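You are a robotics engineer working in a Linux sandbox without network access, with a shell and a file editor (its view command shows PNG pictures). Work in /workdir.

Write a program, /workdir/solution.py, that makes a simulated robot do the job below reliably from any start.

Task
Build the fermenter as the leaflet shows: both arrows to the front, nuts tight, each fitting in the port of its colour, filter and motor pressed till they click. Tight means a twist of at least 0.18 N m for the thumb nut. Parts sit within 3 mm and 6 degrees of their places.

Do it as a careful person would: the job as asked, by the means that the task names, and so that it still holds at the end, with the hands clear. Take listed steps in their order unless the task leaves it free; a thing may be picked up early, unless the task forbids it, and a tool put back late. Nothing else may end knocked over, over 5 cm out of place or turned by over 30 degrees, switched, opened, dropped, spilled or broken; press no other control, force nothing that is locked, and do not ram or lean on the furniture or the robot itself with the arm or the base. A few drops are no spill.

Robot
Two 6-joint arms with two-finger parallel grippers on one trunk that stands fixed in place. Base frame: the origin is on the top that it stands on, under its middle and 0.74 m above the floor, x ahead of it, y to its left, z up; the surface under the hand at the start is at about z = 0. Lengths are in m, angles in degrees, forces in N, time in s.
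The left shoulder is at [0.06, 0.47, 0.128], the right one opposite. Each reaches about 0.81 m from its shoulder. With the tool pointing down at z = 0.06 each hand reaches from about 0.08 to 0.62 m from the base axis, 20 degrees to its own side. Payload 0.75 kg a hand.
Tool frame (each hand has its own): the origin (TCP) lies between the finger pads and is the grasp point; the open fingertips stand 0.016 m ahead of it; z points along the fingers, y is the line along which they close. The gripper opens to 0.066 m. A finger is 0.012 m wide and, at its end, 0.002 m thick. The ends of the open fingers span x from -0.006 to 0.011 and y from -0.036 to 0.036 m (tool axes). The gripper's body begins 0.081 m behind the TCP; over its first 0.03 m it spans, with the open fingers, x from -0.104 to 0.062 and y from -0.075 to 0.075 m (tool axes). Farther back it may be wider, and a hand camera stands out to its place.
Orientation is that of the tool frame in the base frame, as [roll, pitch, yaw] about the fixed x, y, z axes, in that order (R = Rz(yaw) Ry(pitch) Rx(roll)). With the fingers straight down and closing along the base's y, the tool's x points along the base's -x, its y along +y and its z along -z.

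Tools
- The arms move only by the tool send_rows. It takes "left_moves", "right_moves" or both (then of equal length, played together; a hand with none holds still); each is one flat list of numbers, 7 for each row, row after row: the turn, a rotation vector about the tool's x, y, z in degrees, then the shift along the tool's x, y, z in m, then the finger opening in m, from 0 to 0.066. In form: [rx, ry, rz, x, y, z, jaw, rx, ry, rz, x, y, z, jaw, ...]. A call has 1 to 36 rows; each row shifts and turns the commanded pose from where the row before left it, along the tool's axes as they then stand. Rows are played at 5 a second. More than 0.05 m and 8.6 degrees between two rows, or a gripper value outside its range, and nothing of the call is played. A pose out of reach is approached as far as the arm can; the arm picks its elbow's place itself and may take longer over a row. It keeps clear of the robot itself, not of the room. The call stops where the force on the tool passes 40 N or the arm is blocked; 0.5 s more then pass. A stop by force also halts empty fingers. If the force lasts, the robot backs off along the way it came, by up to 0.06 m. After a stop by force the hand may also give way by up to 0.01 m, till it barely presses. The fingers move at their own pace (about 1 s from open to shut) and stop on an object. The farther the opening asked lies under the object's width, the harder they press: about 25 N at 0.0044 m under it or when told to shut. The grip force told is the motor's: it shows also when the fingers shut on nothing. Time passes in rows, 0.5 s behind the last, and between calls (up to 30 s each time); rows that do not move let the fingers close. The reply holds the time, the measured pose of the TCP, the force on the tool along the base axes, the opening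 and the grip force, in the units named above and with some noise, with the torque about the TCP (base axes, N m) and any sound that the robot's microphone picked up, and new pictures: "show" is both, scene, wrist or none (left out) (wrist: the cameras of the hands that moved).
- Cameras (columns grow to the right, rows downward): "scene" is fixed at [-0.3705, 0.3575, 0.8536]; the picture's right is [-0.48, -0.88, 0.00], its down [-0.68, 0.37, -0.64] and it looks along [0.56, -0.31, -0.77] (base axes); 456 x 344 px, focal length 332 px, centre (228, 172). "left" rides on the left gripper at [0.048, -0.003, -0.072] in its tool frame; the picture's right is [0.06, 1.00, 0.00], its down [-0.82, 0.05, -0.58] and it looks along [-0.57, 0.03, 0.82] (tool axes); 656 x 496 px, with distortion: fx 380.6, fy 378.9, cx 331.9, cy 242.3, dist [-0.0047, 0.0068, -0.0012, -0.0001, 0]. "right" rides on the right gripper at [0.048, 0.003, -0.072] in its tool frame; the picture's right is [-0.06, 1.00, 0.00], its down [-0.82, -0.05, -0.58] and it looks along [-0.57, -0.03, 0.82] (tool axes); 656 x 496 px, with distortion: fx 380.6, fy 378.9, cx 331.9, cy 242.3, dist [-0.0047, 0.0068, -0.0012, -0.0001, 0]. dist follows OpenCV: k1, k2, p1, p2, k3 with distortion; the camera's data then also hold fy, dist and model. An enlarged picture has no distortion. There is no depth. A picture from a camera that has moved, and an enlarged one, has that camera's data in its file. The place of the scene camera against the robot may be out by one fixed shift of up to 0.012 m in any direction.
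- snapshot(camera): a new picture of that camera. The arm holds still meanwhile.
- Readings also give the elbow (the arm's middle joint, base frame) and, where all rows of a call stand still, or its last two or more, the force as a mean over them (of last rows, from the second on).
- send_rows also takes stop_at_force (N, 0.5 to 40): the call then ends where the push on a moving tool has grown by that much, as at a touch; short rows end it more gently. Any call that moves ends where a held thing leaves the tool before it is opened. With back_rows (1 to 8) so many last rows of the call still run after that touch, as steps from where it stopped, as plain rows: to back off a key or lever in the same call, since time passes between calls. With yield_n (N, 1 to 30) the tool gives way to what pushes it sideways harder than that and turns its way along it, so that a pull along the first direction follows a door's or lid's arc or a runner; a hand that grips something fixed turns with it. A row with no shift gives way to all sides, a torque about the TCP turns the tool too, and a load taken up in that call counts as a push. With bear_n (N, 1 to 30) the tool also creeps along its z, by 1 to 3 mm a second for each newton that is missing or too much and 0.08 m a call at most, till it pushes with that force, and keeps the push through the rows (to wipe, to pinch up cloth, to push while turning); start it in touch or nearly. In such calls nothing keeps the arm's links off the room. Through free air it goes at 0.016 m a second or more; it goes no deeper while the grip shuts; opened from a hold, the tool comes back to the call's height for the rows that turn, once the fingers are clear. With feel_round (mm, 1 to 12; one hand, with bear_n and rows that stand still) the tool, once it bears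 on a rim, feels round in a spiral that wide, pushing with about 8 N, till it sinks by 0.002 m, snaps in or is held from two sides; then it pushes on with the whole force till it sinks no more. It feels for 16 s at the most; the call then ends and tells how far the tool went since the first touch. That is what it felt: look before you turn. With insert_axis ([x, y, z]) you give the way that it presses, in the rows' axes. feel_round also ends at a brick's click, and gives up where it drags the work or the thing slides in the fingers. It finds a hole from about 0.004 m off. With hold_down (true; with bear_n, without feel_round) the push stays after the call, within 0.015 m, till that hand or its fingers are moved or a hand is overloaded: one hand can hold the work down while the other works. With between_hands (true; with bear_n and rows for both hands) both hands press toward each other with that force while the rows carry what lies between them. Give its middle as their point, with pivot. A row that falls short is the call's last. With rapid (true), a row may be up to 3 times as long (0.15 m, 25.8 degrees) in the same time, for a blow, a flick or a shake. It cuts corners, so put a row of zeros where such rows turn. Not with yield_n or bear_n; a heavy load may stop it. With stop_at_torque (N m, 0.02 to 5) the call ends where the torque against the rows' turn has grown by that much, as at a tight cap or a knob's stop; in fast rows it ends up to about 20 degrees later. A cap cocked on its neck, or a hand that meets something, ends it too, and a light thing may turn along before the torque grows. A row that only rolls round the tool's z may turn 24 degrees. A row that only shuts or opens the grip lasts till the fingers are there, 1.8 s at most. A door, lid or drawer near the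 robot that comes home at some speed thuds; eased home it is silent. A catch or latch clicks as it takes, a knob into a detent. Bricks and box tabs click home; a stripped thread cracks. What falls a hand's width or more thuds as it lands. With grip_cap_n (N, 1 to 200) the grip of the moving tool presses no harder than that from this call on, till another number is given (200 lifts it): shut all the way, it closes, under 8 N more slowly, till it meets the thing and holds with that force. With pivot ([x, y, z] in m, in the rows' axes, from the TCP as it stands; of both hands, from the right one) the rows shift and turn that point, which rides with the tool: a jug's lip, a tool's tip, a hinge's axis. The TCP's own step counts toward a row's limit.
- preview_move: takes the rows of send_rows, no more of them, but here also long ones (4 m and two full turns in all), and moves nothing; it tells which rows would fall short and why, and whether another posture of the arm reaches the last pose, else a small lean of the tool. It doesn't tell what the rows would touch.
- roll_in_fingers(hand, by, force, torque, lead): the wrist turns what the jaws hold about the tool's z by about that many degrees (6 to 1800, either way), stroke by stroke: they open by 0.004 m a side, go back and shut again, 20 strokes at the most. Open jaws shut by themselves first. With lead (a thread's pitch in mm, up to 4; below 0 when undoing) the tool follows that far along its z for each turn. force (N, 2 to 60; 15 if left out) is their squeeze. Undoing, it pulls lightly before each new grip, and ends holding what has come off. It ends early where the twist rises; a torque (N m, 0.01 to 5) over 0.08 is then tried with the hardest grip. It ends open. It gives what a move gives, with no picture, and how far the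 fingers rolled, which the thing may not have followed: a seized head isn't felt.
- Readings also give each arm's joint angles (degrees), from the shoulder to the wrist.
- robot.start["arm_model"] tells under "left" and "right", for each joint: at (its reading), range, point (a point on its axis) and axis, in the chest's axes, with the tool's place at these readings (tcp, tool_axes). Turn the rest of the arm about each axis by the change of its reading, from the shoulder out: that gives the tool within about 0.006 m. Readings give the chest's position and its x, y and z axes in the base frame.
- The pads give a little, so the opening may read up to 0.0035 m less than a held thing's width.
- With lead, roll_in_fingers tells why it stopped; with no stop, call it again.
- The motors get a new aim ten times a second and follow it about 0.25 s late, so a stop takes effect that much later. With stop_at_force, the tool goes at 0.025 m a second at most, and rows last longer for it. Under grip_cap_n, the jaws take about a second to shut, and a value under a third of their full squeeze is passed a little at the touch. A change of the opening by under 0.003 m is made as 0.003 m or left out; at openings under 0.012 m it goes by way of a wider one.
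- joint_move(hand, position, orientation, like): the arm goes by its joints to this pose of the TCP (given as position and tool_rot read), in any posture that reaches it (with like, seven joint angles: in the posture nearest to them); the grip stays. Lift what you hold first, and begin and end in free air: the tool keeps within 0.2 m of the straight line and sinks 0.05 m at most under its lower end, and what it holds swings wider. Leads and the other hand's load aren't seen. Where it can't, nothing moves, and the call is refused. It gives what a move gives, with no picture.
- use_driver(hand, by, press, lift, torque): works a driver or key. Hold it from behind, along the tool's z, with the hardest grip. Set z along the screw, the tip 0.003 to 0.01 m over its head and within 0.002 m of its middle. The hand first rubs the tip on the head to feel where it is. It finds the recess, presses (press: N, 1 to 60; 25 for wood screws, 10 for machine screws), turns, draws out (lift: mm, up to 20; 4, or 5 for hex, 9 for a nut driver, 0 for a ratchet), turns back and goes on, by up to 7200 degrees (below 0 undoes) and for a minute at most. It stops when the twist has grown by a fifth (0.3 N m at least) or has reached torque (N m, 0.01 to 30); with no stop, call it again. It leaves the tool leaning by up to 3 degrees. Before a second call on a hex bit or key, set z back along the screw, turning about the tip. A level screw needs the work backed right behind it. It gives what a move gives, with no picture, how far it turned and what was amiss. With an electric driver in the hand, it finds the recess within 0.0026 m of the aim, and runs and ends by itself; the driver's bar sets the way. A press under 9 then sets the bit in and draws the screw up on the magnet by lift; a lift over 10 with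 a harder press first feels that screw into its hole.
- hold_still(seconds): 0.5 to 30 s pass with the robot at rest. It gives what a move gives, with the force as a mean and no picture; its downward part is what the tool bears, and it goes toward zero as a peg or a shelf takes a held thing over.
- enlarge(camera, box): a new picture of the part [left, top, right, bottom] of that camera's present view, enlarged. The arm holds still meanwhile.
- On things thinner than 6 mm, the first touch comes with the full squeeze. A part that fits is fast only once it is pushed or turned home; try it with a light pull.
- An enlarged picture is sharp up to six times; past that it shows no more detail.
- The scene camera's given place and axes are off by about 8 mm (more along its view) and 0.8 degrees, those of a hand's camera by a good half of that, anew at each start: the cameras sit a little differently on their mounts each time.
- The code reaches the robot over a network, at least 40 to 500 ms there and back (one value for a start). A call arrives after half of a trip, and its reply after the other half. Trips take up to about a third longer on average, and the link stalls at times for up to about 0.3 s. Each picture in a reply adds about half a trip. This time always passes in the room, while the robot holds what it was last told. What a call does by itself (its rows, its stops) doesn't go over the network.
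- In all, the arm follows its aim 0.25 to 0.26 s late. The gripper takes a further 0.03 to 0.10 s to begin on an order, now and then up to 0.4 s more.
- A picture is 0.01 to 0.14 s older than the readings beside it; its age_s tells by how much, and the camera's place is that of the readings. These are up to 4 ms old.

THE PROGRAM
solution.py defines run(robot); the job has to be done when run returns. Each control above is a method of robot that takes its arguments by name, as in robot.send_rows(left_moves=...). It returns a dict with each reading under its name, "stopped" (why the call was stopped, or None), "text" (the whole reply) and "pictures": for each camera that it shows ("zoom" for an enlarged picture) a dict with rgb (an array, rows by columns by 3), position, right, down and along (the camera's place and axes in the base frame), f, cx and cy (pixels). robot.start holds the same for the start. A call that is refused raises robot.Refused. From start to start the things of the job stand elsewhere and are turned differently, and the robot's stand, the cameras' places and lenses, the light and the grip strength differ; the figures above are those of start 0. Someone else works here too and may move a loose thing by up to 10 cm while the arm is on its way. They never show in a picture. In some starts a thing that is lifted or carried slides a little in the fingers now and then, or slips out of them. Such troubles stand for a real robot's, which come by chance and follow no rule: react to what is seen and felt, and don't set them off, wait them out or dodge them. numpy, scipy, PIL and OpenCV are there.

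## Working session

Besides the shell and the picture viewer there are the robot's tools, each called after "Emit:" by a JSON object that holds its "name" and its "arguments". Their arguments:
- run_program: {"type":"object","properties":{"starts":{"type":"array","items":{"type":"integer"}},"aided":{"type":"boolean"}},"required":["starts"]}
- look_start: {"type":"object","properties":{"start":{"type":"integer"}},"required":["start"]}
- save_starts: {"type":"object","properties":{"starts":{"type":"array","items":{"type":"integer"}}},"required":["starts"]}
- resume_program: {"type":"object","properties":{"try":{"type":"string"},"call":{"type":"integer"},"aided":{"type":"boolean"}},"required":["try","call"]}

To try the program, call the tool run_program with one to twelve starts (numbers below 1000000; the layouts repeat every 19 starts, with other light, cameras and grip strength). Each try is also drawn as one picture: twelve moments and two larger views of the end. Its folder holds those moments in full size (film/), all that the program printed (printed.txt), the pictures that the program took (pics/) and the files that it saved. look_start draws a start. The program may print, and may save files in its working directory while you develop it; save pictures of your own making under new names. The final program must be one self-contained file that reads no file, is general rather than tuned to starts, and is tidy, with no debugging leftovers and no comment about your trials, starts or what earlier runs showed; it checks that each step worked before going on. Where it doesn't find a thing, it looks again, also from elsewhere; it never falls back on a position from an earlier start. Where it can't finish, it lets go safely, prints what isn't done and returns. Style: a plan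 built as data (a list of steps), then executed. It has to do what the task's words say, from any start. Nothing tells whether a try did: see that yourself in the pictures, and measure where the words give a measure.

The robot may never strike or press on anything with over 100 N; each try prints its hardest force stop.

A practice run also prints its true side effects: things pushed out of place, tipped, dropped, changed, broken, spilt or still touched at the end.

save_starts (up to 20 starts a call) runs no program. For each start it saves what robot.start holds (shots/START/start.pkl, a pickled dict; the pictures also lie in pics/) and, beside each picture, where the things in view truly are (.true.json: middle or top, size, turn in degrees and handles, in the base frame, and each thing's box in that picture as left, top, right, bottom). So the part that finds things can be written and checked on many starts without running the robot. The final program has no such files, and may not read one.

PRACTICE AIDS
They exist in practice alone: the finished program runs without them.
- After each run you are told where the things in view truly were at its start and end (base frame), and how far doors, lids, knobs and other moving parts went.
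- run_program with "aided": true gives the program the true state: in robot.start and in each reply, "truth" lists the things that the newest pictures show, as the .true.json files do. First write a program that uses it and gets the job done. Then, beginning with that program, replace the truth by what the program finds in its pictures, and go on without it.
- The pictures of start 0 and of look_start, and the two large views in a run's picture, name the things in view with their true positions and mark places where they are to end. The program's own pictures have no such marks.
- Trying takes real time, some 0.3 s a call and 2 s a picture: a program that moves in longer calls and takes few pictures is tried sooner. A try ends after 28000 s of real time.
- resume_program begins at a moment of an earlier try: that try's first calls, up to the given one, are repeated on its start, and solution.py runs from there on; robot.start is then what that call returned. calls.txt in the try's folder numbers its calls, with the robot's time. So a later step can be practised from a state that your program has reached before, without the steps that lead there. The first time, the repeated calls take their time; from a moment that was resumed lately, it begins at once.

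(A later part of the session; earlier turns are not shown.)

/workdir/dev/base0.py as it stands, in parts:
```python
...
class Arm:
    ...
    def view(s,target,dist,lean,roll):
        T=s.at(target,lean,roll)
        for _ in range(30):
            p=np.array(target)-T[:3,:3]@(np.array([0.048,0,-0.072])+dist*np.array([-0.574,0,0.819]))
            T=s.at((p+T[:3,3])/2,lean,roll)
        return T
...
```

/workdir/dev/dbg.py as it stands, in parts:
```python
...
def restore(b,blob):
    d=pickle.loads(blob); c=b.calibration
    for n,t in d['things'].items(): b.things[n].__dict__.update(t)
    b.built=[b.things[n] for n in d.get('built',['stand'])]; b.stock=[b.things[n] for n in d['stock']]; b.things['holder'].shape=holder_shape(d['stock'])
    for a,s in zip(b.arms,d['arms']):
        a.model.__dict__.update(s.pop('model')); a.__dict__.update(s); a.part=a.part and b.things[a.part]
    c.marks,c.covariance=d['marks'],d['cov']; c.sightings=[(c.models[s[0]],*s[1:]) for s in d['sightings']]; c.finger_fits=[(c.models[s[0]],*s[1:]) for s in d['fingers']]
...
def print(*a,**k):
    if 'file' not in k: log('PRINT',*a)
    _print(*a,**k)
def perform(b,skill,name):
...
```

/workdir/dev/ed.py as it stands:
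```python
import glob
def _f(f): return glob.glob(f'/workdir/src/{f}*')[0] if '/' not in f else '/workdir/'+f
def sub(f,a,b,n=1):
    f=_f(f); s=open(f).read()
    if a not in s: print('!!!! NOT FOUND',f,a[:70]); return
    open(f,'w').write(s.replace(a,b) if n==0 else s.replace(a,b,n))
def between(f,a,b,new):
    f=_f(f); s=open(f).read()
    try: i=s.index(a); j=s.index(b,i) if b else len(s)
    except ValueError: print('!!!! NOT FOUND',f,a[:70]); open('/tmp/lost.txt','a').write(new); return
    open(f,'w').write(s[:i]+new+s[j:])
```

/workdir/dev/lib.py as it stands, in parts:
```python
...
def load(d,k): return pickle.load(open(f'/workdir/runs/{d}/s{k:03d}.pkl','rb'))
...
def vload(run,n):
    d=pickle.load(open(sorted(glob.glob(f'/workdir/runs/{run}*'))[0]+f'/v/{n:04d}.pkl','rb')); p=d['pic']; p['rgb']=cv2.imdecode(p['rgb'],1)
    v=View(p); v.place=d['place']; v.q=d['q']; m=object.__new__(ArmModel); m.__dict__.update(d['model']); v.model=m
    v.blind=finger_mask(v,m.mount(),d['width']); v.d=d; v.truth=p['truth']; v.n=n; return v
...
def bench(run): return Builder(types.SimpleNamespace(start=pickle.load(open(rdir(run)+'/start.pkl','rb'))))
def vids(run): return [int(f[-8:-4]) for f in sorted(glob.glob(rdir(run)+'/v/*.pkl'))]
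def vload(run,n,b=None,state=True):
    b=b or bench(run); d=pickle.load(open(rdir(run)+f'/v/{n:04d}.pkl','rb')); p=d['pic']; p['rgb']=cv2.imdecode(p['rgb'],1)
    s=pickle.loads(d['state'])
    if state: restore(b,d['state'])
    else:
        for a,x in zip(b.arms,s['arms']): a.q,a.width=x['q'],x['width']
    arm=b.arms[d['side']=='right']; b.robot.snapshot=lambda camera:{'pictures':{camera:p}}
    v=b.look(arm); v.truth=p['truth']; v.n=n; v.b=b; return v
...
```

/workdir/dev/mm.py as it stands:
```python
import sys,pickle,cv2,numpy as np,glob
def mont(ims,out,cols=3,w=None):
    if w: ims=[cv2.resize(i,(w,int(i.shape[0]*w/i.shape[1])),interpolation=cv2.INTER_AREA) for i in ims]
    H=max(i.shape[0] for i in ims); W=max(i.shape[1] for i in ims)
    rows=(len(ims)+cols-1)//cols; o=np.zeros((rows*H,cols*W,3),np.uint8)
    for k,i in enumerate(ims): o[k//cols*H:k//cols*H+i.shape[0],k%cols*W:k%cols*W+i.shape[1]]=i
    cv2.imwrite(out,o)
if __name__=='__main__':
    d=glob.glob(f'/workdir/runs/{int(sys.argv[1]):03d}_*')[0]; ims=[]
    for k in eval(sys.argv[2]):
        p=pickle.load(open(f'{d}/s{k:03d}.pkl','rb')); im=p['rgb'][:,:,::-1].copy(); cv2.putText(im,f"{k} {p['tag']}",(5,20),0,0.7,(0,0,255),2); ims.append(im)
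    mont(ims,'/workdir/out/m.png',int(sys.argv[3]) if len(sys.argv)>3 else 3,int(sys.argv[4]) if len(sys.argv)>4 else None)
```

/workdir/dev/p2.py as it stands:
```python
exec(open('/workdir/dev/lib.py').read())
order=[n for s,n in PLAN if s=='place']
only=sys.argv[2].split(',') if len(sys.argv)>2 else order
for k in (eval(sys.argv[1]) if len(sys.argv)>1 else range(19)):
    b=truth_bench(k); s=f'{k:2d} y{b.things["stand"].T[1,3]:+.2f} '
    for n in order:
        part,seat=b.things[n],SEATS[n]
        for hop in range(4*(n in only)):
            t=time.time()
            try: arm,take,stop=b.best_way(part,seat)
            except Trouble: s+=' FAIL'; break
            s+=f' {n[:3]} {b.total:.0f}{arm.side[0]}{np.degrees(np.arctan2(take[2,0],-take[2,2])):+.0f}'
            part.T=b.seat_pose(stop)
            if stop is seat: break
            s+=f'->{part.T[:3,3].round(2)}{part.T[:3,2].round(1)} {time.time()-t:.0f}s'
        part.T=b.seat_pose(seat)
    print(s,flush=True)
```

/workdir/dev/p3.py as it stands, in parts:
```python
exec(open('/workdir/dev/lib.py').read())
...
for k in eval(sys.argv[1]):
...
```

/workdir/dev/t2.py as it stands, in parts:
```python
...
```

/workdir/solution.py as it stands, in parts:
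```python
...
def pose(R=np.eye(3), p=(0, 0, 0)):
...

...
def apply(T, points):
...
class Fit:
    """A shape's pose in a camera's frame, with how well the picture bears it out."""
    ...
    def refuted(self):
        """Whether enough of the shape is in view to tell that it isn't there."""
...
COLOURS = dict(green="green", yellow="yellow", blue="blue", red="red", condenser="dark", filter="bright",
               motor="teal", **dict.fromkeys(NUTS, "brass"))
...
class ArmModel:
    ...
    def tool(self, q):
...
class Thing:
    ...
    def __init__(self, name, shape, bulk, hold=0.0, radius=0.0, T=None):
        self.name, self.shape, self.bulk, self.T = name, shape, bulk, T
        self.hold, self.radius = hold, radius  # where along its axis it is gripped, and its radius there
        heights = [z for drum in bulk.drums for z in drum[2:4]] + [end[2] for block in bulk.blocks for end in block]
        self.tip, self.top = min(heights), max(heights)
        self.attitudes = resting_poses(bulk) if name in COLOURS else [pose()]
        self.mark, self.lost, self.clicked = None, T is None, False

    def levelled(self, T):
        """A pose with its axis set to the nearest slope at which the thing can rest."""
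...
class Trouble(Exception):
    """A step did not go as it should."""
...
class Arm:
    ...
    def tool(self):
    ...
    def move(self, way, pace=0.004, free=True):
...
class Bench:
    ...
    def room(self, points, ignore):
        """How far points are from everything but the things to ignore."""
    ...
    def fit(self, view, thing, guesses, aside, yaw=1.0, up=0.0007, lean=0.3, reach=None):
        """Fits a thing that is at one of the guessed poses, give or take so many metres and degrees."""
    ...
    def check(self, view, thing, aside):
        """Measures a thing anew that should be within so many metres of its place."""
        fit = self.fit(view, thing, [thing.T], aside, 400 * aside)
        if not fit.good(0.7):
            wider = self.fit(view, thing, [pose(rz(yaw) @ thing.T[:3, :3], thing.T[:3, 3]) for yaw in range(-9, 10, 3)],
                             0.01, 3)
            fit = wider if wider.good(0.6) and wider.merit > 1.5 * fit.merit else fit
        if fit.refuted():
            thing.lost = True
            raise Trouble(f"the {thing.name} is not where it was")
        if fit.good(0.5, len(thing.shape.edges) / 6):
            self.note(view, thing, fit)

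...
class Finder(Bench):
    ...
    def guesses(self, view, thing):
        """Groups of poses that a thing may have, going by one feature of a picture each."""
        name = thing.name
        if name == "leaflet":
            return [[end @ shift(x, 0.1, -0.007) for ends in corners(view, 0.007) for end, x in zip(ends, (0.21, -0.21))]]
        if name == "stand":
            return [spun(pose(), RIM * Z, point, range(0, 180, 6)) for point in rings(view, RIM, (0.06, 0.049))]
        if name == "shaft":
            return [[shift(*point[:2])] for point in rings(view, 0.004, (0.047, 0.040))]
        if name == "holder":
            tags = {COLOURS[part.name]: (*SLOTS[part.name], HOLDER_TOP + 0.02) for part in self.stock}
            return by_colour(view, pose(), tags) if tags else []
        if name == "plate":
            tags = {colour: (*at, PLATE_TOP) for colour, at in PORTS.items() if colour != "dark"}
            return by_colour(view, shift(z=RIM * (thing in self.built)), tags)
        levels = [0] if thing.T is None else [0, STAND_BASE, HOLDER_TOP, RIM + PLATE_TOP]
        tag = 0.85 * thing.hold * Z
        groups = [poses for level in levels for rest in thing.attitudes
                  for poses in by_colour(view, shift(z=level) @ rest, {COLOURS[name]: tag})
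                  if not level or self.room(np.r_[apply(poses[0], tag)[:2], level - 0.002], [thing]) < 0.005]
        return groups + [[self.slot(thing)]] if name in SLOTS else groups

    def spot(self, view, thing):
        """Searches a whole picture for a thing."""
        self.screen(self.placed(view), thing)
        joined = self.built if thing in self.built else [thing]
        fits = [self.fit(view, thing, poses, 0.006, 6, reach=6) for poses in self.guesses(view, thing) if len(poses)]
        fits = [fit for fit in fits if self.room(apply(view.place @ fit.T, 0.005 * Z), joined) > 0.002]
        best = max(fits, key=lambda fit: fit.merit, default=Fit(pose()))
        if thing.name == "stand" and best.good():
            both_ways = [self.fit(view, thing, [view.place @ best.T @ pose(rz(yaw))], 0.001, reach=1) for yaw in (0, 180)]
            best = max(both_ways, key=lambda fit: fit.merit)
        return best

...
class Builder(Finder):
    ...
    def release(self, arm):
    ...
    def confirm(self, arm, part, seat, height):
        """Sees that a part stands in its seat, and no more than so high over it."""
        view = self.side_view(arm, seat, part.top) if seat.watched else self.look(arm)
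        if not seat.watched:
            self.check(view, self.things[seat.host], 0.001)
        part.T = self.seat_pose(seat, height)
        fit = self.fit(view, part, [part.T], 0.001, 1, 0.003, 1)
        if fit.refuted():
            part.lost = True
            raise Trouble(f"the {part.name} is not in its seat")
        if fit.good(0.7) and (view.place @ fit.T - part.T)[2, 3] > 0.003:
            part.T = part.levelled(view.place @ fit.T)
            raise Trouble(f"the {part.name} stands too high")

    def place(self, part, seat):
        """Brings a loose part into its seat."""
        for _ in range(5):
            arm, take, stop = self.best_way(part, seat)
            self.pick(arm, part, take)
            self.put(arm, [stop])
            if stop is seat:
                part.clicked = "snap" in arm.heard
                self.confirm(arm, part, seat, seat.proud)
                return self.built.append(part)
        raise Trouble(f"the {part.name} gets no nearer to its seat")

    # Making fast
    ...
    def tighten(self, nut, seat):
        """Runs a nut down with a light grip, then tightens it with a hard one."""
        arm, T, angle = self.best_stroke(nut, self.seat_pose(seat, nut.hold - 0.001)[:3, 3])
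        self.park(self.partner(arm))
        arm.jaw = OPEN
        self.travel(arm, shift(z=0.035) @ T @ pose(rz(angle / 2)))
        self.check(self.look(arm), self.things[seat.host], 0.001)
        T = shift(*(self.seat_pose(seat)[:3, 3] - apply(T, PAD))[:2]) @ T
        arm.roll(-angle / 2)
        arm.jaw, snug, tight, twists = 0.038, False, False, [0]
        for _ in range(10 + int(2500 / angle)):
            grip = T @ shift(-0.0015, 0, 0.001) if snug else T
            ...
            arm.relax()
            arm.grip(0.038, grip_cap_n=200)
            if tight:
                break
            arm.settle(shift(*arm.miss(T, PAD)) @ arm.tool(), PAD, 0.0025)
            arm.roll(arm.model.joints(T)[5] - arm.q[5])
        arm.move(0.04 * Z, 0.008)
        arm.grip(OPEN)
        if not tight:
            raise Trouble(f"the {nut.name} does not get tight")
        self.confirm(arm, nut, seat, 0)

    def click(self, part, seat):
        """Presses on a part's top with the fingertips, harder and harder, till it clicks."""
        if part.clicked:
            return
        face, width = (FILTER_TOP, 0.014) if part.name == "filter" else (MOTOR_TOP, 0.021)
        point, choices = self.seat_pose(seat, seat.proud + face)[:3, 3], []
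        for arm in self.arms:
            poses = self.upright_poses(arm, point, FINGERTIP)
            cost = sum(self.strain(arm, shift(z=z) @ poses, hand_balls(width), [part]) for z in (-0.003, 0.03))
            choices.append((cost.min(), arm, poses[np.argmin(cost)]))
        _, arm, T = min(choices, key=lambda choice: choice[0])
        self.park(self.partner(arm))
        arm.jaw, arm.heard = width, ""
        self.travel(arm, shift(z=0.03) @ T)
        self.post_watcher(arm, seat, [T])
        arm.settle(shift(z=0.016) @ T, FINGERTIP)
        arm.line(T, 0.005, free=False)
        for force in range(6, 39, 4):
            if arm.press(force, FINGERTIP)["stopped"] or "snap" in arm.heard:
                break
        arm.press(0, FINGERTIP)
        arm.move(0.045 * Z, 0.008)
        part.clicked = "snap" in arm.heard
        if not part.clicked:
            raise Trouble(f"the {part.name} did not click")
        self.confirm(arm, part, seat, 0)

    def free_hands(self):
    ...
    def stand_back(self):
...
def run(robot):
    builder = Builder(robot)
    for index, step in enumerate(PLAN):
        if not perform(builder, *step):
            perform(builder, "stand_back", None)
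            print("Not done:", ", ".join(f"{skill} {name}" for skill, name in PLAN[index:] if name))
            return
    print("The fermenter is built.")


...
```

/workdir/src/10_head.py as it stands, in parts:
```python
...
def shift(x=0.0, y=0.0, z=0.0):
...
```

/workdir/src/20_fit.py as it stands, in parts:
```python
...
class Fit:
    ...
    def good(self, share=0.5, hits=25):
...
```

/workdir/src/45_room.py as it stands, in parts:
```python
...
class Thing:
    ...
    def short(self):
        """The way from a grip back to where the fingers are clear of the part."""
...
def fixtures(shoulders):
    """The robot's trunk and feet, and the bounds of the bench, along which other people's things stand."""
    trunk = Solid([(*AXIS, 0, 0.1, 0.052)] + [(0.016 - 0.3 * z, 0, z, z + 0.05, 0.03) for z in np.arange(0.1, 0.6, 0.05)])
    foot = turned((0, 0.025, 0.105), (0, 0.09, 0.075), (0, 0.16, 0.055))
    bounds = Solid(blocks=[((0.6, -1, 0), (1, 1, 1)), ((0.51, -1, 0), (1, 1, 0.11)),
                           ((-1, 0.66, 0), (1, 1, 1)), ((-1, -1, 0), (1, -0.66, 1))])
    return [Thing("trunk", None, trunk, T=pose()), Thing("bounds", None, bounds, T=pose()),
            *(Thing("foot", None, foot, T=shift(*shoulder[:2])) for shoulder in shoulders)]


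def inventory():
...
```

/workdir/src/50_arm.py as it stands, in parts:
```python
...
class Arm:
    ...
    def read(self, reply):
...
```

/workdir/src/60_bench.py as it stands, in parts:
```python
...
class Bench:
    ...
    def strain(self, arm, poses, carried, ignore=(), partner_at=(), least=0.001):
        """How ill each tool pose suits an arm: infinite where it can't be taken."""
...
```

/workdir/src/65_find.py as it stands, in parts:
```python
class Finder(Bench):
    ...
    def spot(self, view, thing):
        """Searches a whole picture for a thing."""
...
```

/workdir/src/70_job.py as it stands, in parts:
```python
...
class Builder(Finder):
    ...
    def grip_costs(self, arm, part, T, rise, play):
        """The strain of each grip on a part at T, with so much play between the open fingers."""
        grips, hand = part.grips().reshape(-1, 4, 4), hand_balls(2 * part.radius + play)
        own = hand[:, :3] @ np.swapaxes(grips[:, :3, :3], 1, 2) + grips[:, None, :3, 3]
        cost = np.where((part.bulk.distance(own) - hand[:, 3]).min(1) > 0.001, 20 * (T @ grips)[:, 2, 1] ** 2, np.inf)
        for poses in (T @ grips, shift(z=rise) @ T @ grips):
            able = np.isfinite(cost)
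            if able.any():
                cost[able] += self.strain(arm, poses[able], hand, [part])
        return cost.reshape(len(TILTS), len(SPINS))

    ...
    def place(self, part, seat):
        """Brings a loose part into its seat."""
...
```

```bash
cd /workdir && python - <<'E'
exec(open('/workdir/dev/ed.py').read())
sub('70','''        for poses in (T @ grips, shift(z=rise) @ T @ grips):
            able = np.isfinite(cost)
            if able.any():
                cost[able] += self.strain(arm, poses[able], hand, [part])
''','''        for poses, share in ((T @ grips, 1), (T @ grips @ part.short(), 0.5), (shift(z=rise) @ T @ grips, 0.5)):
            able = np.isfinite(cost)
            if able.any():
                cost[able] += share * self.strain(arm, poses[able], hand, [part])
''')
E
(python dev/p3.py "range(0,19,2)" > /tmp/o1 & python dev/p3.py "range(1,19,2)" > /tmp/o2; wait); sort -n /tmp/o1 /tmp/o2; (python dev/p2.py "range(0,19,2)" > /tmp/o1 & python dev/p2.py "range(1,19,2)" > /tmp/o2; wait); sort -n /tmp/o1 /tmp/o2 | cut -c1-250
```

```text
 0 pla13---++[29,41,34,37,40,40]
 1 fil12----+[63,62,63,63,43,43]
 2 mot26-++++[-2,9,15,32,20,20]
 3
 4 sha14---++[67,63,67,69,66,66] mot28---++[-20,-13,-6,12,6,6]
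 5
 6
 7
 8
 9
10
11
12
13 pla14----+[47,48,50,51,40,40]
14
15
16
17
18
 0 y-0.05  sha 11r-0 pla 13l-10 fir 12l-0 sec 19l+30 red 12r-0 blu 12r-0 yel 12r-0 gre 13r-0 con 11r-0 fil 12r-0 mot 23r+30
 1 y-0.05  sha 14l-20 pla 14l-10 fir 13l+10 sec 19l+30 red 12r-0 blu 12r-0 yel 12r-0 gre 13r-0 con 11r-0 fil 12r-0 mot 26r-70->[ 0.04 -0.24  0.  ][0. 0. 1.] 7s mot 11r-0
 2 y-0.05  sha 14l-20 pla 13l-10 fir 12l-0 sec 19l+30 red 12r-0 blu 12r-0 yel 12r-0 gre 13r-0 con 11r-0 fil 12r-0 mot 26r+50->[ 0.32 -0.5   0.  ][0. 0. 1.] 7s mot 11r-0
 3 y-0.05  sha 12r-10 pla 14l-10 fir 12l-0 sec 19l+30 red 12r-0 blu 12r-0 yel 12r-0 gre 13r-0 con 11r-0 fil 12r-0 mot 38r-100->[ 0.29 -0.53  0.02][0.7 0.7 0. ] 7s mot 25r-50
 4 y-0.05  sha 14l-20 pla 13l-10 fir 13l-0 sec 19l+30 red 12r-0 blu 12r-0 yel 12r-0 gre 13r-0 con 11r-0 fil 12r-0 mot 28r+60->[ 0.32 -0.5   0.  ][0. 0. 1.] 8s mot 11r-0
 5 y+0.05  sha 11l-0 pla 12l-0 fir 13l+10 sec 13l-0 red 20r-30 blu 13r-10 yel 13r-10 gre 28r+30 con 13r-10 fil 15r-20 mot 24l+60->[0.22 0.28 0.  ][0. 0. 1.] 7s mot 12l-0
 6 y-0.05  sha 14l-20 pla 14l-10 fir 12l-0 sec 19l+30 red 12r-0 blu 12r-0 yel 12r-0 gre 13r-0 con 11r-0 fil 12r-0 mot 23r+30
 7 y-0.05  sha 11r-0 pla 13l-10 fir 12l-0 sec 19l+30 red 12r-0 blu 12r-0 yel 12r-0 gre 13r-0 con 11r-0 fil 12r-0 mot 29r-80->[ 0.32 -0.5   0.  ][0. 0. 1.] 7s mot 11r-0
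 8 y+0.05  sha 11l-0 pla 13l-0 fir 13l-0 sec 13l-0 red 20r-30 blu 13r-10 yel 13r-10 gre 21l-40 con 13r-10 fil 15r-20 mot 35r-80->[ 0.04 -0.18  0.  ][0. 0. 1.] 7s mot 14r-20
 9 y-0.05  sha 14l-20 pla 14l-10 fir 12l-0 sec 19l+30 red 12r-0 blu 12r-0 yel 12r-0 gre 13r-0 con 11r-0 fil 12r-0 mot 29r-80->[ 0.04 -0.24  0.  ][0. 0. 1.] 7s mot 11r-0
10 y+0.05  sha 11l-0 pla 12l-0 fir 12l-0 sec 13l-0 red 20r-30 blu 13r-10 yel 13r-10 gre 28r+30 con 13r-10 fil 15r-20 mot 37r-90->[ 0.08 -0.18  0.02][-1.  0.  0.] 7s mot 24r+30
11 y-0.05  sha 14l-20 pla 13l-10 fir 12l-0 sec 20l+30 red 12r-0 blu 12r-0 yel 12r-0 gre 13r-0 con 11r-0 fil 12r-0 mot 37r+110->[ 0.29 -0.53  0.02][0.7 0.7 0. ] 7s mot 25r-50
12 y-0.05  sha 14l-20 pla 13l-10 fir 13l-0 sec 19l+30 red 12r-0 blu 12r-0 yel 12r-0 gre 13r-0 con 11r-0 fil 12r-0 mot 29r-80->[ 0.14 -0.26  0.  ][0. 0. 1.] 6s mot 11r-0
13 y-0.05  sha 14l-20 pla 14l-10 fir 12l-0 sec 19l+30 red 12r-0 blu 12r-0 yel 12r-0 gre 13r-0 con 11r-0 fil 12r-0 mot 26r-70->[ 0.32 -0.5   0.  ][0. 0. 1.] 7s mot 11r-0
14 y-0.05  sha 14l-20 pla 14l-10 fir 13l+10 sec 19l+30 red 12r-0 blu 12r-0 yel 12r-0 gre 13r-0 con 11r-0 fil 12r-0 mot 24r+30
15 y+0.00  sha 12l-10 pla 12l-0 fir 12l-0 sec 14l-10 red 14r-10 blu 12r-0 yel 12r-0 gre 18r-20 con 12r-0 fil 13r-10 mot 25r-50
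16 y-0.05  sha 14l-20 pla 13l-10 fir 12l-0 sec 20l+30 red 12r-0 blu 12r-0 yel 12r-0 gre 13r-0 con 11r-0 fil 12r-0 mot 29r-70->[ 0.32 -0.5   0.  ][0. 0. 1.] 8s mot 11r-0
17 y-0.05  sha 14l-20 pla 12l-10 fir 12l-0 sec 19l+30 red 12r-0 blu 12r-0 yel 12r-0 gre 13r-0 con 11r-0 fil 12r-0 mot 26r+60->[ 0.32 -0.5   0.  ][0. 0. 1.] 8s mot 11r-0
18 y-0.05  sha 14l-20 pla 12l-10 fir 13l-0 sec 19l+30 red 12r-0 blu 12r-0 yel 12r-0 gre 13r-0 con 11r-0 fil 12r-0 mot 26r+60->[ 0.04 -0.24  0.  ][0. 0. 1.] 7s mot 11r-0
```

```bash
cd /workdir && cat > dev/fp.py <<'E'
exec(open('/workdir/dev/lib.py').read())
cv2.setNumThreads(1)
names=sys.argv[2].split(',')
for d in sorted(sum((glob.glob(f'/workdir/runs/{p}*') for p in sys.argv[1].split(',')),[]))[int(sys.argv[3])::2]:
    r=d.split('/')[-1]
    if not os.path.exists(d+'/state/place_shaft.pkl'): continue
    b=bench(r); n,blob=pickle.load(open(d+'/state/place_shaft.pkl','rb')); restore(b,blob); s=r; t=time.time()
    for k in vids(r)[:8]:
        v=vload(r,k,b,False)
        for name in names:
            th=inventory()[name]; th.T=shift(z=-1); th.lost=True
            f=b.spot(v,th)
            if f.good(0.55,40): T=v.place@f.T; s+=f' | v{k} {name[:3]} {f.hits}/{f.count} {(T[:3,3]*1000).round()} z{T[2,2]:.1f}'
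    print(s,f'{time.time()-t:.0f}s',flush=True)
E
(timeout 560 python dev/fp.py 027,034 "first nut,motor,red,blue,green,yellow,condenser,filter" 0 > /tmp/o1 & timeout 560 python dev/fp.py 027,034 "first nut,motor,red,blue,green,yellow,condenser,filter" 1 > /tmp/o2; wait); sort /tmp/o1 /tmp/o2 | cut -c1-400
```

```text
027_start31 | v18 fir 78/133 [-94.  65.   5.] z0.7 118s
027_start32 | v18 fir 62/110 [ 25. 246.  13.] z-0.0 111s
027_start33 | v16 con 44/78 [ 65. 117.  41.] z0.0 | v16 fil 40/64 [335. 171.  54.] z-0.6 | v18 fir 75/136 [-141.   57.    5.] z0.7 153s
027_start34 | v16 mot 80/126 [  29. -335.   48.] z-0.0 | v18 fir 75/136 [-90.  73.   5.] z0.7 | v18 mot 87/157 [  20. -335.   48.] z-0.0 148s
027_start35 | v3 fir 55/76 [526. 541. 118.] z0.0 162s
027_start36 | v9 fil 40/62 [-31. 189.  13.] z0.0 | v18 fir 76/135 [-91.  53.   5.] z0.7 173s
```

```bash
cd /workdir && python - <<'E'
exec(open('/workdir/dev/ed.py').read())
sub('45','''((0.51, -1, 0), (1, 1, 0.11)),
                           ((-1, 0.66, 0)''','''((0.51, -1, 0), (1, 1, 0.11)), ((-1, -1, 0), (-0.08, 1, 0.03)),
                           ((-1, 0.66, 0)''')
sub('65','''                  if not level or self.room(np.r_[apply(poses[0], tag)[:2], level - 0.002], [thing]) < 0.005]''',
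'''                  if not level or self.room(np.r_[apply(poses[0], tag)[:2], level - 0.002], no_shelves) < 0.005]''')
sub('65','''        tag = 0.85 * thing.hold * Z
''','''        tag, no_shelves = 0.85 * thing.hold * Z, [thing, self.things["leaflet"], *self.fixtures]
''')
sub('65','''        best = max(fits, key=lambda fit: fit.merit, default=Fit(pose()))
''','''        fits = [fit for fit in fits if fit.good(0.8)
                or all(norm((view.place @ fit.T - T)[:3, 3]) > 0.015 for T in thing.not_at)]
        best = max(fits, key=lambda fit: fit.merit, default=Fit(pose()))
''')
sub('45','''        self.mark, self.lost, self.clicked = None, T is None, False
''','''        self.mark, self.lost, self.clicked = None, T is None, False
        self.not_at = []  # places where a close look did not find it
''')
sub('60','''            thing.lost = True
            raise Trouble(f"the {thing.name} is not where it was")''','''            thing.lost = True
            thing.not_at += [thing.T] * (thing.name in COLOURS)
            raise Trouble(f"the {thing.name} is not where it was")''')
sub('70','''        fit = self.fit(view, part, [part.T], 0.001, 1, 0.003, 1)
        if fit.refuted():
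            part.lost = True
''','''        fit = self.fit(view, part, [part.T], 0.001, 1, 0.003, 1)
        if fit.refuted():
            part.lost, self.built = True, [other for other in self.built if other is not part]
''')
sub('70','''        """Brings a loose part into its seat."""
        for _ in range(5):
            arm, take''','''        """Brings a part into its seat, unless it is there."""
        if part in self.built:
            return
        for _ in range(5):
            arm, take''')
sub('70','''                return self.built.append(part)
''','''                self.built.append(part)
                return
''')
sub('70','''with a hard one."""
''','''with a hard one."""
        self.place(nut, seat)
''')
sub('70','''        if not tight:
            raise Trouble(f"the {nut.name} does not get tight")
        self.confirm(arm, nut, seat, 0)
''','''        self.confirm(arm, nut, seat, 0 if tight else seat.proud)
        if not tight:
            raise Trouble(f"the {nut.name} does not get tight")
''')
sub('70','''        if part.clicked:
            return
''','''        self.place(part, seat)
        if part.clicked:
            return
''')
sub('70','''        if not part.clicked:
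            raise Trouble(f"the {part.name} did not click")
        self.confirm(arm, part, seat, 0)
''','''        self.confirm(arm, part, seat, 0 if part.clicked else seat.proud)
        if not part.clicked:
            raise Trouble(f"the {part.name} did not click")
''')
open(_f('70'),'a').write('''
    def let_go(self):
        """Lets down whatever a hand still holds till it touches, leaves it there and stands back."""
        for arm in self.arms:
            before = np.inf
            while arm.part and arm.tool()[2, 3] < before - 0.003:
                before = arm.tool()[2, 3]
                arm.move(-0.008 * Z, free=False)
            if arm.part:
                self.release(arm)
        self.stand_back()
''')
sub('80','''            perform(builder, "stand_back", None)
''','''            if not perform(builder, "stand_back", None):
                perform(builder, "let_go", None)
''')
E
cat src/*.py dev/dbg.py > solution.py && python -c "import solution"; python dev/brief.py 034 "<<\d+ [^T]|JAM" 420 | grep -v "^[0-9]* place second nut.*stopped\|no clear way"; python dev/t2.py 034 | tail -30
```

```text
== 034_start37 110 END t=250 real=609
56 place plate: 12s/l/-10 l.pla 385/391(1,2,0) l.pla 310/333(1,2,0) l.sta 0/0(0,1,0) l.sta 0/0(0,1,0) r.sta 189/315(0,1,0) r.HAND 52/56(0,1,1).. !73[-1.6 0.9 -0.6]..JAM@76 l.sta 0/0(0,1,0) l.sta 0/0(0,1,0) r.sta 191/315(0,1,0) r.HAND 34/38(0,1,1).....................pIN r.sta 61/113(0,1,0) r.pla 355/402(0,0,0)
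109 stand_back None: <<110 place first nut, tighten first nut, place second nut, tighten second n>>
== 034_start38 610 END t=1117 real=1598
== 034_start45 626 END t=1150 real=1638
== 034_start58 244 END t=495 real=868
234 stand_back None: <<236 the left arm cannot reach where it should>> <<238 the left arm cannot reach where it should>> <<240 the left arm cannot reach where it should>> <<242 the left arm cannot reach where it should>> <<244 the left arm cannot reach where it should>> <<244 place second nut, tighten second nut, place red, place blue, place yel>>
== 034_start59 529 END t=1057 real=1492
== 034_start60 205 END t=415 real=779
204 stand_back None: <<205 place second nut, tighten second nut, place red, place blue, place yel>>
== 034_start61 482 END t=1032 real=1478
88 place first nut: 13p/l/0 l.fir 64/77(2,1,-1) l.fir 64/77(2,1,0) l.pla 164/166(2,1,1) l.HAND 56/58(2,2,1)........JAM@107 l.pla 142/146(2,1,0) l.HAND 56/58(2,2,0).....JAM@114 l.pla 148/150(2,1,1) l.HAND 52/58(2,1,1)...pIN l.pla 345/359(2,1,0) l.fir 70/77(2,2,0)
463 place motor: 27T/r/60 !466['stopped in row 22 (right hand): the force on the tool passed its lim <<466 the force on the tool passed its limit at 45 N (the readings are from >> 27T/r/60 !469['stopped in row 5 (right hand): the force on the tool passed its limi <<469 the force on the tool passed its limit at 59 N (the readings are from >> 27T/r/60 !472['stopped in row 5 (right hand): the force on the tool passed it
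478 stand_back None: <<482 place motor, click motor>>
== 034_start63 574 END t=1245 real=1692
== 034_start65 648 END t=1176 real=1631
212 place second nut: 14p/l/0 l.sec 71/77(-4,2,0) l.sec 66/77(-5,3,1) l.pla 68/84(-3,2,1) l.HAND 57/60(-2,3,0).....JAM@231 l.pla 66/82(-3,2,1) l.HAND 58/60(-3,3,0)....JAM@237 l.pla 70/81(-2,2,1) l.HAND 58/60(-2,3,1)....pIN l.pla 63/79(-3,2,1) l.sec 73/77(-3,3,1)
== 034_start66 591 END t=1400 real=1887
55 place plate: 14s/l/-10 l.pla 395/410(0,1,0) l.pla 349/369(-1,1,0) l.sta 0/0(-2,0,0) l.sta 0/0(-2,0,0) r.sta 227/292(-3,1,0) r.HAND 48/57(-1,-2,0)[-1,0,-5,-2,0,0]..........JAM@83 l.sta 0/0(-2,0,0) l.sta 0/0(-2,0,0) r.sta 228/292(-3,1,0) r.HAND 73/78(-2,0,0)[0,2,-2,2,0,0].........pIN r.sta 66/96(-3,1,-1) r.pla 372/403(-3,0,1)
101 place first nut: 12p/l/0 l.fir 62/77(-1,1,0) l.fir 66/78(-1,1,1) l.pla 145/156(-2,0,1) l.HAND 51/57(-2,0,1)....JAM@116 l.pla 154/164(-2,1,1) l.HAND 52/57(-1,1,0)..........JAM@128 l.pla 149/161(-2,1,1) l.HAND 53/57(-2,0,0)....pIN l.pla 349/371(-3,0,0) l.fir 67/77(-2,1,0)
== 034_start67 587 END t=1128 real=1581
94 place first nut: 12p/l/0 l.fir 64/77(5,-2,0) l.fir 67/77(4,-1,1) l.pla 137/138(3,-2,0) l.HAND 55/59(2,-1,1)[0,0,0,-2,1,1]....JAM@110 l.pla 124/126(2,-2,0) l.HAND 53/58(2,-2,0)[0,5,0,0,0,0]...pIN l.pla 287/304(3,-2,0) l.fir 70/76(3,-1,1)
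205 place second nut: 13p/l/0 l.sec 66/77(4,-2,0) l.sec 69/77(3,-2,1) l.pla 64/79(3,-2,0) l.HAND 52/56(2,-1,1)......JAM@222 l.pla 63/80(3,-2,0) l.HAND 52/56(2,-1,1).....pIN l.pla 60/75(3,-2,0) l.sec 66/77(3,-1,1)
== 034_start68 666 END t=1374 real=1902
93 place first nut: 15p/l/0 l.fir 48/77(2,0,-3) l.fir 49/77(2,0,-3) l.fir 46/78(1,0,-2) l.fir 46/76(1,0,-2) l.pla 135/148(2,1,0) l.HAND 51/55(2,0,-2).....JAM@109 l.pla 141/157(2,1,0) l.HAND 50/55(1,1,-1)...pIN l.pla 339/370(2,1,0) l.fir 60/78(2,2,-1)
203 place second nut: 19p/l/30 l.sec 62/86(1,2,1) l.sec 83/94(0,2,1) l.pla 98/108(2,1,0) l.HAND 60/73(2,1,0).....JAM@221 l.pla 93/103(2,1,0) l.HAND 58/74(2,1,0).......pIN l.pla 224/270(2,1,0) l.sec 78/84(2,1,-1)
== /034_start66

140 STEP tighten first nut t=354 real=708 <[168, -049] -89.0> R0 R302 R283 R315 R300 R285 R314 R131
  196: 17/-1c 22/1c 16/1c 14/1c 8/0c 7/0 -4/0 9/-1 19/1
  212: 22/1c 24/1c 17/1c 13/1c 11/1c 9/0c 4/0c -1/0
  228: 25/1c 34/2c 26/1c 25/1c 21/1c
  239: 31/0 36/2 36/1c
276 STEP tighten second nut t=622 real=1028 R0 R300 R283 R316 R304 R282 R299 R38
  333: 7/-1 9/1 14/2 10/3 10/2 14/3 14/3 15/3 20/2 18/3 24/2 27/3 24/3 27/3 27/3 26/2 27/3 28/3
  356: 4/0 19/0 31/2 34/2 37/3 35/3 PRINT The fermenter is built.
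== /034_start67

121 STEP tighten first nut t=248 real=592 <[169, 049] -90> R0 R301 R284 R299 R285 R300 R285 R178
  180: 18/1c 20/3c 17/2c 25/3c 21/1c 22/2c 24/0c 2/1 6/-1 10/0
  197: 31/1 36/3 36/3
235 STEP tighten second nut t=431 real=828 R0 R300 R288 R302 R283 R300 R284
  290: 18/2c 15/3c 19/3c 12/3c 13/3c 18/3c 16/3c 15/3c 16/3c 17/3c 17/3c 16/3c 19/3c 18/2c 22/3c 24/3c 26/3c 22/3c
  315: 24/1 24/4 23/2 26/3 27/3 29/3 28/3 31/3 32/2 37/3 38/3 PRINT The fermenter is built.
== /034_start68

120 STEP tighten first nut t=283 real=613 <[169, -049] -90> R0 R296 R300 R285 R300 R287 R300 R152
  181: 28/2c 30/2c 27/2c 27/1c 28/1c 24/1c 25/1c 23/0c 16/1c
  196: 34/0 41/2
236 STEP tighten second nut t=511 real=896 R0 R306 R299 R296 R308 R298 R85
  294: 7/2 11/3 9/3 5/3 9/3 4/3 6/3 8/3 6/3 6/3 9/3 9/3 5/3 12/3 8/3 6/3 13/3 9/3
  317: 7/0 5/0 9/2 9/3 15/2 6/3 6/3 15/3 12/3 15/3 15/3 14/3 16/2 14/3 18/3 10/3 14/3 16/3
  340: 8/0 5/0 13/1 13/2 15/3 12/3 15/3 17/3 15/3 18/3 19/3 13/2 17/3 14/3 19/3 16/3 18/3 21/3
  364: 0/0 11/1 15/1 13/3 16/2 18/3 16/3 16/3 <[169, -049] -91.0> 14/3 16/3 12/3 17/3 17/3 19/3 <[168, -049] -91.0> 29/2 25/3 21/3 22/3
  387: 6/1 7/0 20/0 18/2 21/3 18/2 22/3 26/3 28/3 21/3 26/2 25/3 28/3 29/3 28/2 27/3 28/3 29/3
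  410: 10/0 28/0 31/1 31/3 31/3 30/3 31/3 36/2 31/3 38/3 38/2 PRINT The fermenter is built.
```

```bash
cd /workdir && cat dev/t2.py; awk '$1>=286 && $1<=422 && $2=="roll"' runs/034_start68/log.txt | cut -c1-105 | awk 'NR%2==1' 
```

```text
import sys,re,glob
for d in sorted(glob.glob(f'/workdir/runs/{sys.argv[1]}*')):
    print('==',d[-12:]); cur=''; last=None; lp=None
    for l in open(d+'/log.txt'):
        w=l.split()
        if len(w)<3: continue
        if w[1]=='STEP' and w[2]=='tighten': cur+='\n'+l.strip(); last=None
        m=re.search(r'roll (\S+) q5 (\S+) tq (\S+) \[.*?\] (\S+) lag (\S+)(?: nut (\S+) \[(.*?)\] plate (.*))?',l)
        if m:
            y=float(m[6] or 0); dy=0 if last is None else (last-y+20)%360-20; last=y
            if m[8]!=lp: cur+=f' <{m[8]}>'.replace('0.','').replace(', 155',''); lp=m[8]
            if float(m[1])>10: cur+=f' R{dy:.0f}'
            else: cur+=f' {float(m[3])*100:.0f}/{dy:.0f}'+('c' if float(m[4])>0.0253 else '')
        if w[1]=='closed' and last is not None and 0.022<float(w[2])<0.027: cur+='\n  '+w[0]+':'
        if w[1] in('wrung','PRINT'): cur+=' '+' '.join(w[1:])[:70]
        if w[1]=='STEP' and w[2]!='tighten': last=None
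    print(cur)
287   roll 300 q5 -59.5 tq -0.06 [1 4 3] 0.0244 lag 0.0 nut -161.0 [ 3. -1.  4.] plate [0.169, -0.049, 0.
296   roll 3 q5 -145.0 tq 0.11 [0 3 1] 0.0242 lag 1.7 nut -166.0 [1. 2. 2.] plate [0.169, -0.049, 0.155] 
298   roll 3 q5 -138.9 tq 0.05 [ 2  4 -1] 0.0242 lag 1.7 nut -172.0 [1. 2. 2.] plate [0.169, -0.049, 0.15
300   roll 3 q5 -132.9 tq 0.04 [2 8 0] 0.0242 lag 1.7 nut -178.0 [1. 2. 2.] plate [0.169, -0.049, 0.155] 
302   roll 3 q5 -126.8 tq 0.08 [ 2  8 -1] 0.0242 lag 1.6 nut 176.0 [1. 2. 2.] plate [0.169, -0.049, 0.155
304   roll 3 q5 -120.9 tq 0.06 [ 2  6 -1] 0.0242 lag 1.6 nut 170.0 [1. 2. 2.] plate [0.169, -0.049, 0.155
306   roll 3 q5 -114.9 tq 0.09 [1 5 1] 0.0242 lag 1.7 nut 164.0 [1. 2. 2.] plate [0.169, -0.049, 0.155] -
308   roll 3 q5 -109.1 tq 0.12 [1 6 0] 0.0242 lag 1.8 nut 158.0 [1. 2. 2.] plate [0.169, -0.049, 0.155] -
310   roll 3 q5 -103.3 tq 0.06 [0 4 0] 0.0242 lag 2.1 nut 152.0 [1. 2. 2.] plate [0.169, -0.049, 0.155] -
312   roll 3 q5 -97.1 tq 0.09 [1 3 0] 0.0242 lag 1.9 nut 146.0 [1. 2. 2.] plate [0.169, -0.049, 0.155] -9
319   roll 3 q5 -144.5 tq 0.05 [-3 -7  0] 0.0242 lag 1.7 nut 146.0 [2. 2. 3.] plate [0.169, -0.049, 0.155
321   roll 3 q5 -138.4 tq 0.09 [-1 -1  0] 0.0242 lag 1.6 nut 141.0 [2. 2. 3.] plate [0.169, -0.049, 0.155
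323   roll 3 q5 -132.5 tq 0.06 [ 0 -4  0] 0.0242 lag 1.7 nut 136.0 [2. 2. 3.] plate [0.169, -0.049, 0.155
325   roll 3 q5 -126.4 tq 0.15 [-2 -6  0] 0.0242 lag 1.6 nut 130.0 [2. 2. 3.] plate [0.169, -0.049, 0.155
327   roll 3 q5 -120.4 tq 0.15 [ 0 -4  0] 0.0242 lag 1.6 nut 124.0 [2. 2. 3.] plate [0.169, -0.049, 0.155
329   roll 3 q5 -114.3 tq 0.14 [-2 -3  0] 0.0242 lag 1.5 nut 118.0 [2. 2. 3.] plate [0.169, -0.049, 0.155
331   roll 3 q5 -108.4 tq 0.14 [-1 -3 -1] 0.0242 lag 1.6 nut 113.0 [2. 2. 3.] plate [0.169, -0.049, 0.155
333   roll 3 q5 -102.6 tq 0.10 [-1 -4 -1] 0.0242 lag 1.9 nut 107.0 [2. 2. 3.] plate [0.169, -0.049, 0.155
335   roll 3 q5 -96.7 tq 0.16 [-1 -6  0] 0.0242 lag 1.9 nut 101.0 [2. 1. 3.] plate [0.169, -0.049, 0.155]
342   roll 3 q5 -144.7 tq 0.05 [1 3 1] 0.0244 lag 2.0 nut 101.0 [2. 2. 3.] plate [0.169, -0.049, 0.155] -
344   roll 3 q5 -139.2 tq 0.13 [1 1 0] 0.0242 lag 2.5 nut 98.0 [1. 1. 3.] plate [0.169, -0.049, 0.155] -9
346   roll 3 q5 -133.1 tq 0.12 [0 1 0] 0.0242 lag 2.4 nut 92.0 [1. 1. 3.] plate [0.169, -0.049, 0.155] -9
348   roll 3 q5 -126.9 tq 0.17 [1 5 0] 0.0242 lag 2.2 nut 86.0 [1. 1. 3.] plate [0.169, -0.049, 0.155] -9
350   roll 3 q5 -121.3 tq 0.18 [1 2 0] 0.0242 lag 2.6 nut 80.0 [1. 1. 3.] plate [0.169, -0.049, 0.155] -9
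352   roll 3 q5 -115.4 tq 0.13 [1 2 0] 0.0242 lag 2.7 nut 75.0 [1. 1. 3.] plate [0.169, -0.049, 0.155] -9
354   roll 3 q5 -108.9 tq 0.14 [0 2 0] 0.0242 lag 2.2 nut 69.0 [1. 1. 3.] plate [0.169, -0.049, 0.155] -9
356   roll 3 q5 -102.8 tq 0.16 [ 0  0 -1] 0.0242 lag 2.1 nut 63.0 [1. 2. 3.] plate [0.169, -0.049, 0.155]
358   roll 3 q5 -97.0 tq 0.21 [0 1 0] 0.0242 lag 2.3 nut 57.0 [1. 2. 3.] plate [0.169, -0.049, 0.155] -90
366   roll 3 q5 -144.5 tq 0.11 [0 3 1] 0.0242 lag 1.8 nut 56.0 [2. 2. 3.] plate [0.169, -0.049, 0.155] -9
368   roll 3 q5 -138.7 tq 0.13 [-1  1  0] 0.0242 lag 2.0 nut 52.0 [1. 2. 3.] plate [0.169, -0.049, 0.155]
370   roll 3 q5 -132.9 tq 0.18 [2 7 2] 0.0242 lag 2.2 nut 47.0 [1. 2. 3.] plate [0.169, -0.049, 0.155] -9
372   roll 3 q5 -126.8 tq 0.16 [0 1 1] 0.0242 lag 2.1 nut 41.0 [2. 2. 3.] plate [0.169, -0.049, 0.155] -9
374   roll 3 q5 -120.8 tq 0.16 [2 4 2] 0.0242 lag 2.1 nut 35.0 [2. 2. 3.] plate [0.169, -0.049, 0.155] -9
376   roll 3 q5 -114.8 tq 0.17 [ 0  0 -1] 0.0242 lag 2.1 nut 29.0 [2. 2. 3.] plate [0.169, -0.049, 0.155]
378   roll 3 q5 -108.9 tq 0.19 [0 0 0] 0.0242 lag 2.2 nut 23.0 [2. 2. 3.] plate [0.169, -0.049, 0.155] -9
380   roll 3 q5 -103.2 tq 0.25 [0 4 0] 0.0242 lag 2.4 nut 18.0 [2. 2. 3.] plate [0.168, -0.049, 0.155] -9
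382   roll 3 q5 -97.0 tq 0.22 [ 0  1 -1] 0.0242 lag 2.3 nut 12.0 [2. 2. 3.] plate [0.168, -0.049, 0.155] 
389   roll 3 q5 -144.6 tq 0.07 [0 1 3] 0.0242 lag 1.7 nut 11.0 [2. 2. 2.] plate [0.168, -0.049, 0.155] -9
391   roll 3 q5 -139.4 tq 0.18 [1 5 8] 0.0242 lag 2.6 nut 9.0 [2. 2. 2.] plate [0.168, -0.049, 0.155] -91
393   roll 3 q5 -133.4 tq 0.18 [2 3 5] 0.0242 lag 2.5 nut 4.0 [2. 2. 2.] plate [0.168, -0.049, 0.155] -91
395   roll 3 q5 -127.5 tq 0.26 [0 1 2] 0.0242 lag 2.6 nut -2.0 [2. 2. 2.] plate [0.168, -0.049, 0.155] -9
397   roll 3 q5 -121.3 tq 0.21 [1 3 5] 0.0242 lag 2.4 nut -8.0 [2. 2. 2.] plate [0.168, -0.049, 0.155] -9
399   roll 3 q5 -115.8 tq 0.25 [0 0 2] 0.0242 lag 2.9 nut -13.0 [2. 2. 2.] plate [0.168, -0.049, 0.155] -
401   roll 3 q5 -109.5 tq 0.29 [0 3 5] 0.0242 lag 2.7 nut -19.0 [2. 2. 2.] plate [0.168, -0.049, 0.155] -
403   roll 3 q5 -103.8 tq 0.27 [0 0 2] 0.0242 lag 3.0 nut -24.0 [2. 2. 2.] plate [0.168, -0.049, 0.155] -
405   roll 3 q5 -97.7 tq 0.29 [ 1 -1  2] 0.0242 lag 2.9 nut -30.0 [2. 1. 2.] plate [0.168, -0.049, 0.155]
412   roll 3 q5 -145.5 tq 0.28 [-2 -2  0] 0.0242 lag 2.4 nut -30.0 [1. 2. 2.] plate [0.168, -0.049, 0.155
414   roll 3 q5 -139.8 tq 0.31 [-1 -4  0] 0.0242 lag 2.7 nut -34.0 [1. 2. 2.] plate [0.168, -0.049, 0.155
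416   roll 3 q5 -134.0 tq 0.30 [ 0 -2  0] 0.0242 lag 2.9 nut -40.0 [1. 2. 2.] plate [0.168, -0.049, 0.155
418   roll 3 q5 -127.9 tq 0.36 [-1 -2  0] 0.0242 lag 2.8 nut -45.0 [1. 2. 2.] plate [0.168, -0.049, 0.155
420   roll 3 q5 -122.4 tq 0.38 [ 0 -2 -1] 0.0242 lag 3.3 nut -51.0 [1. 2. 2.] plate [0.168, -0.049, 0.155
```

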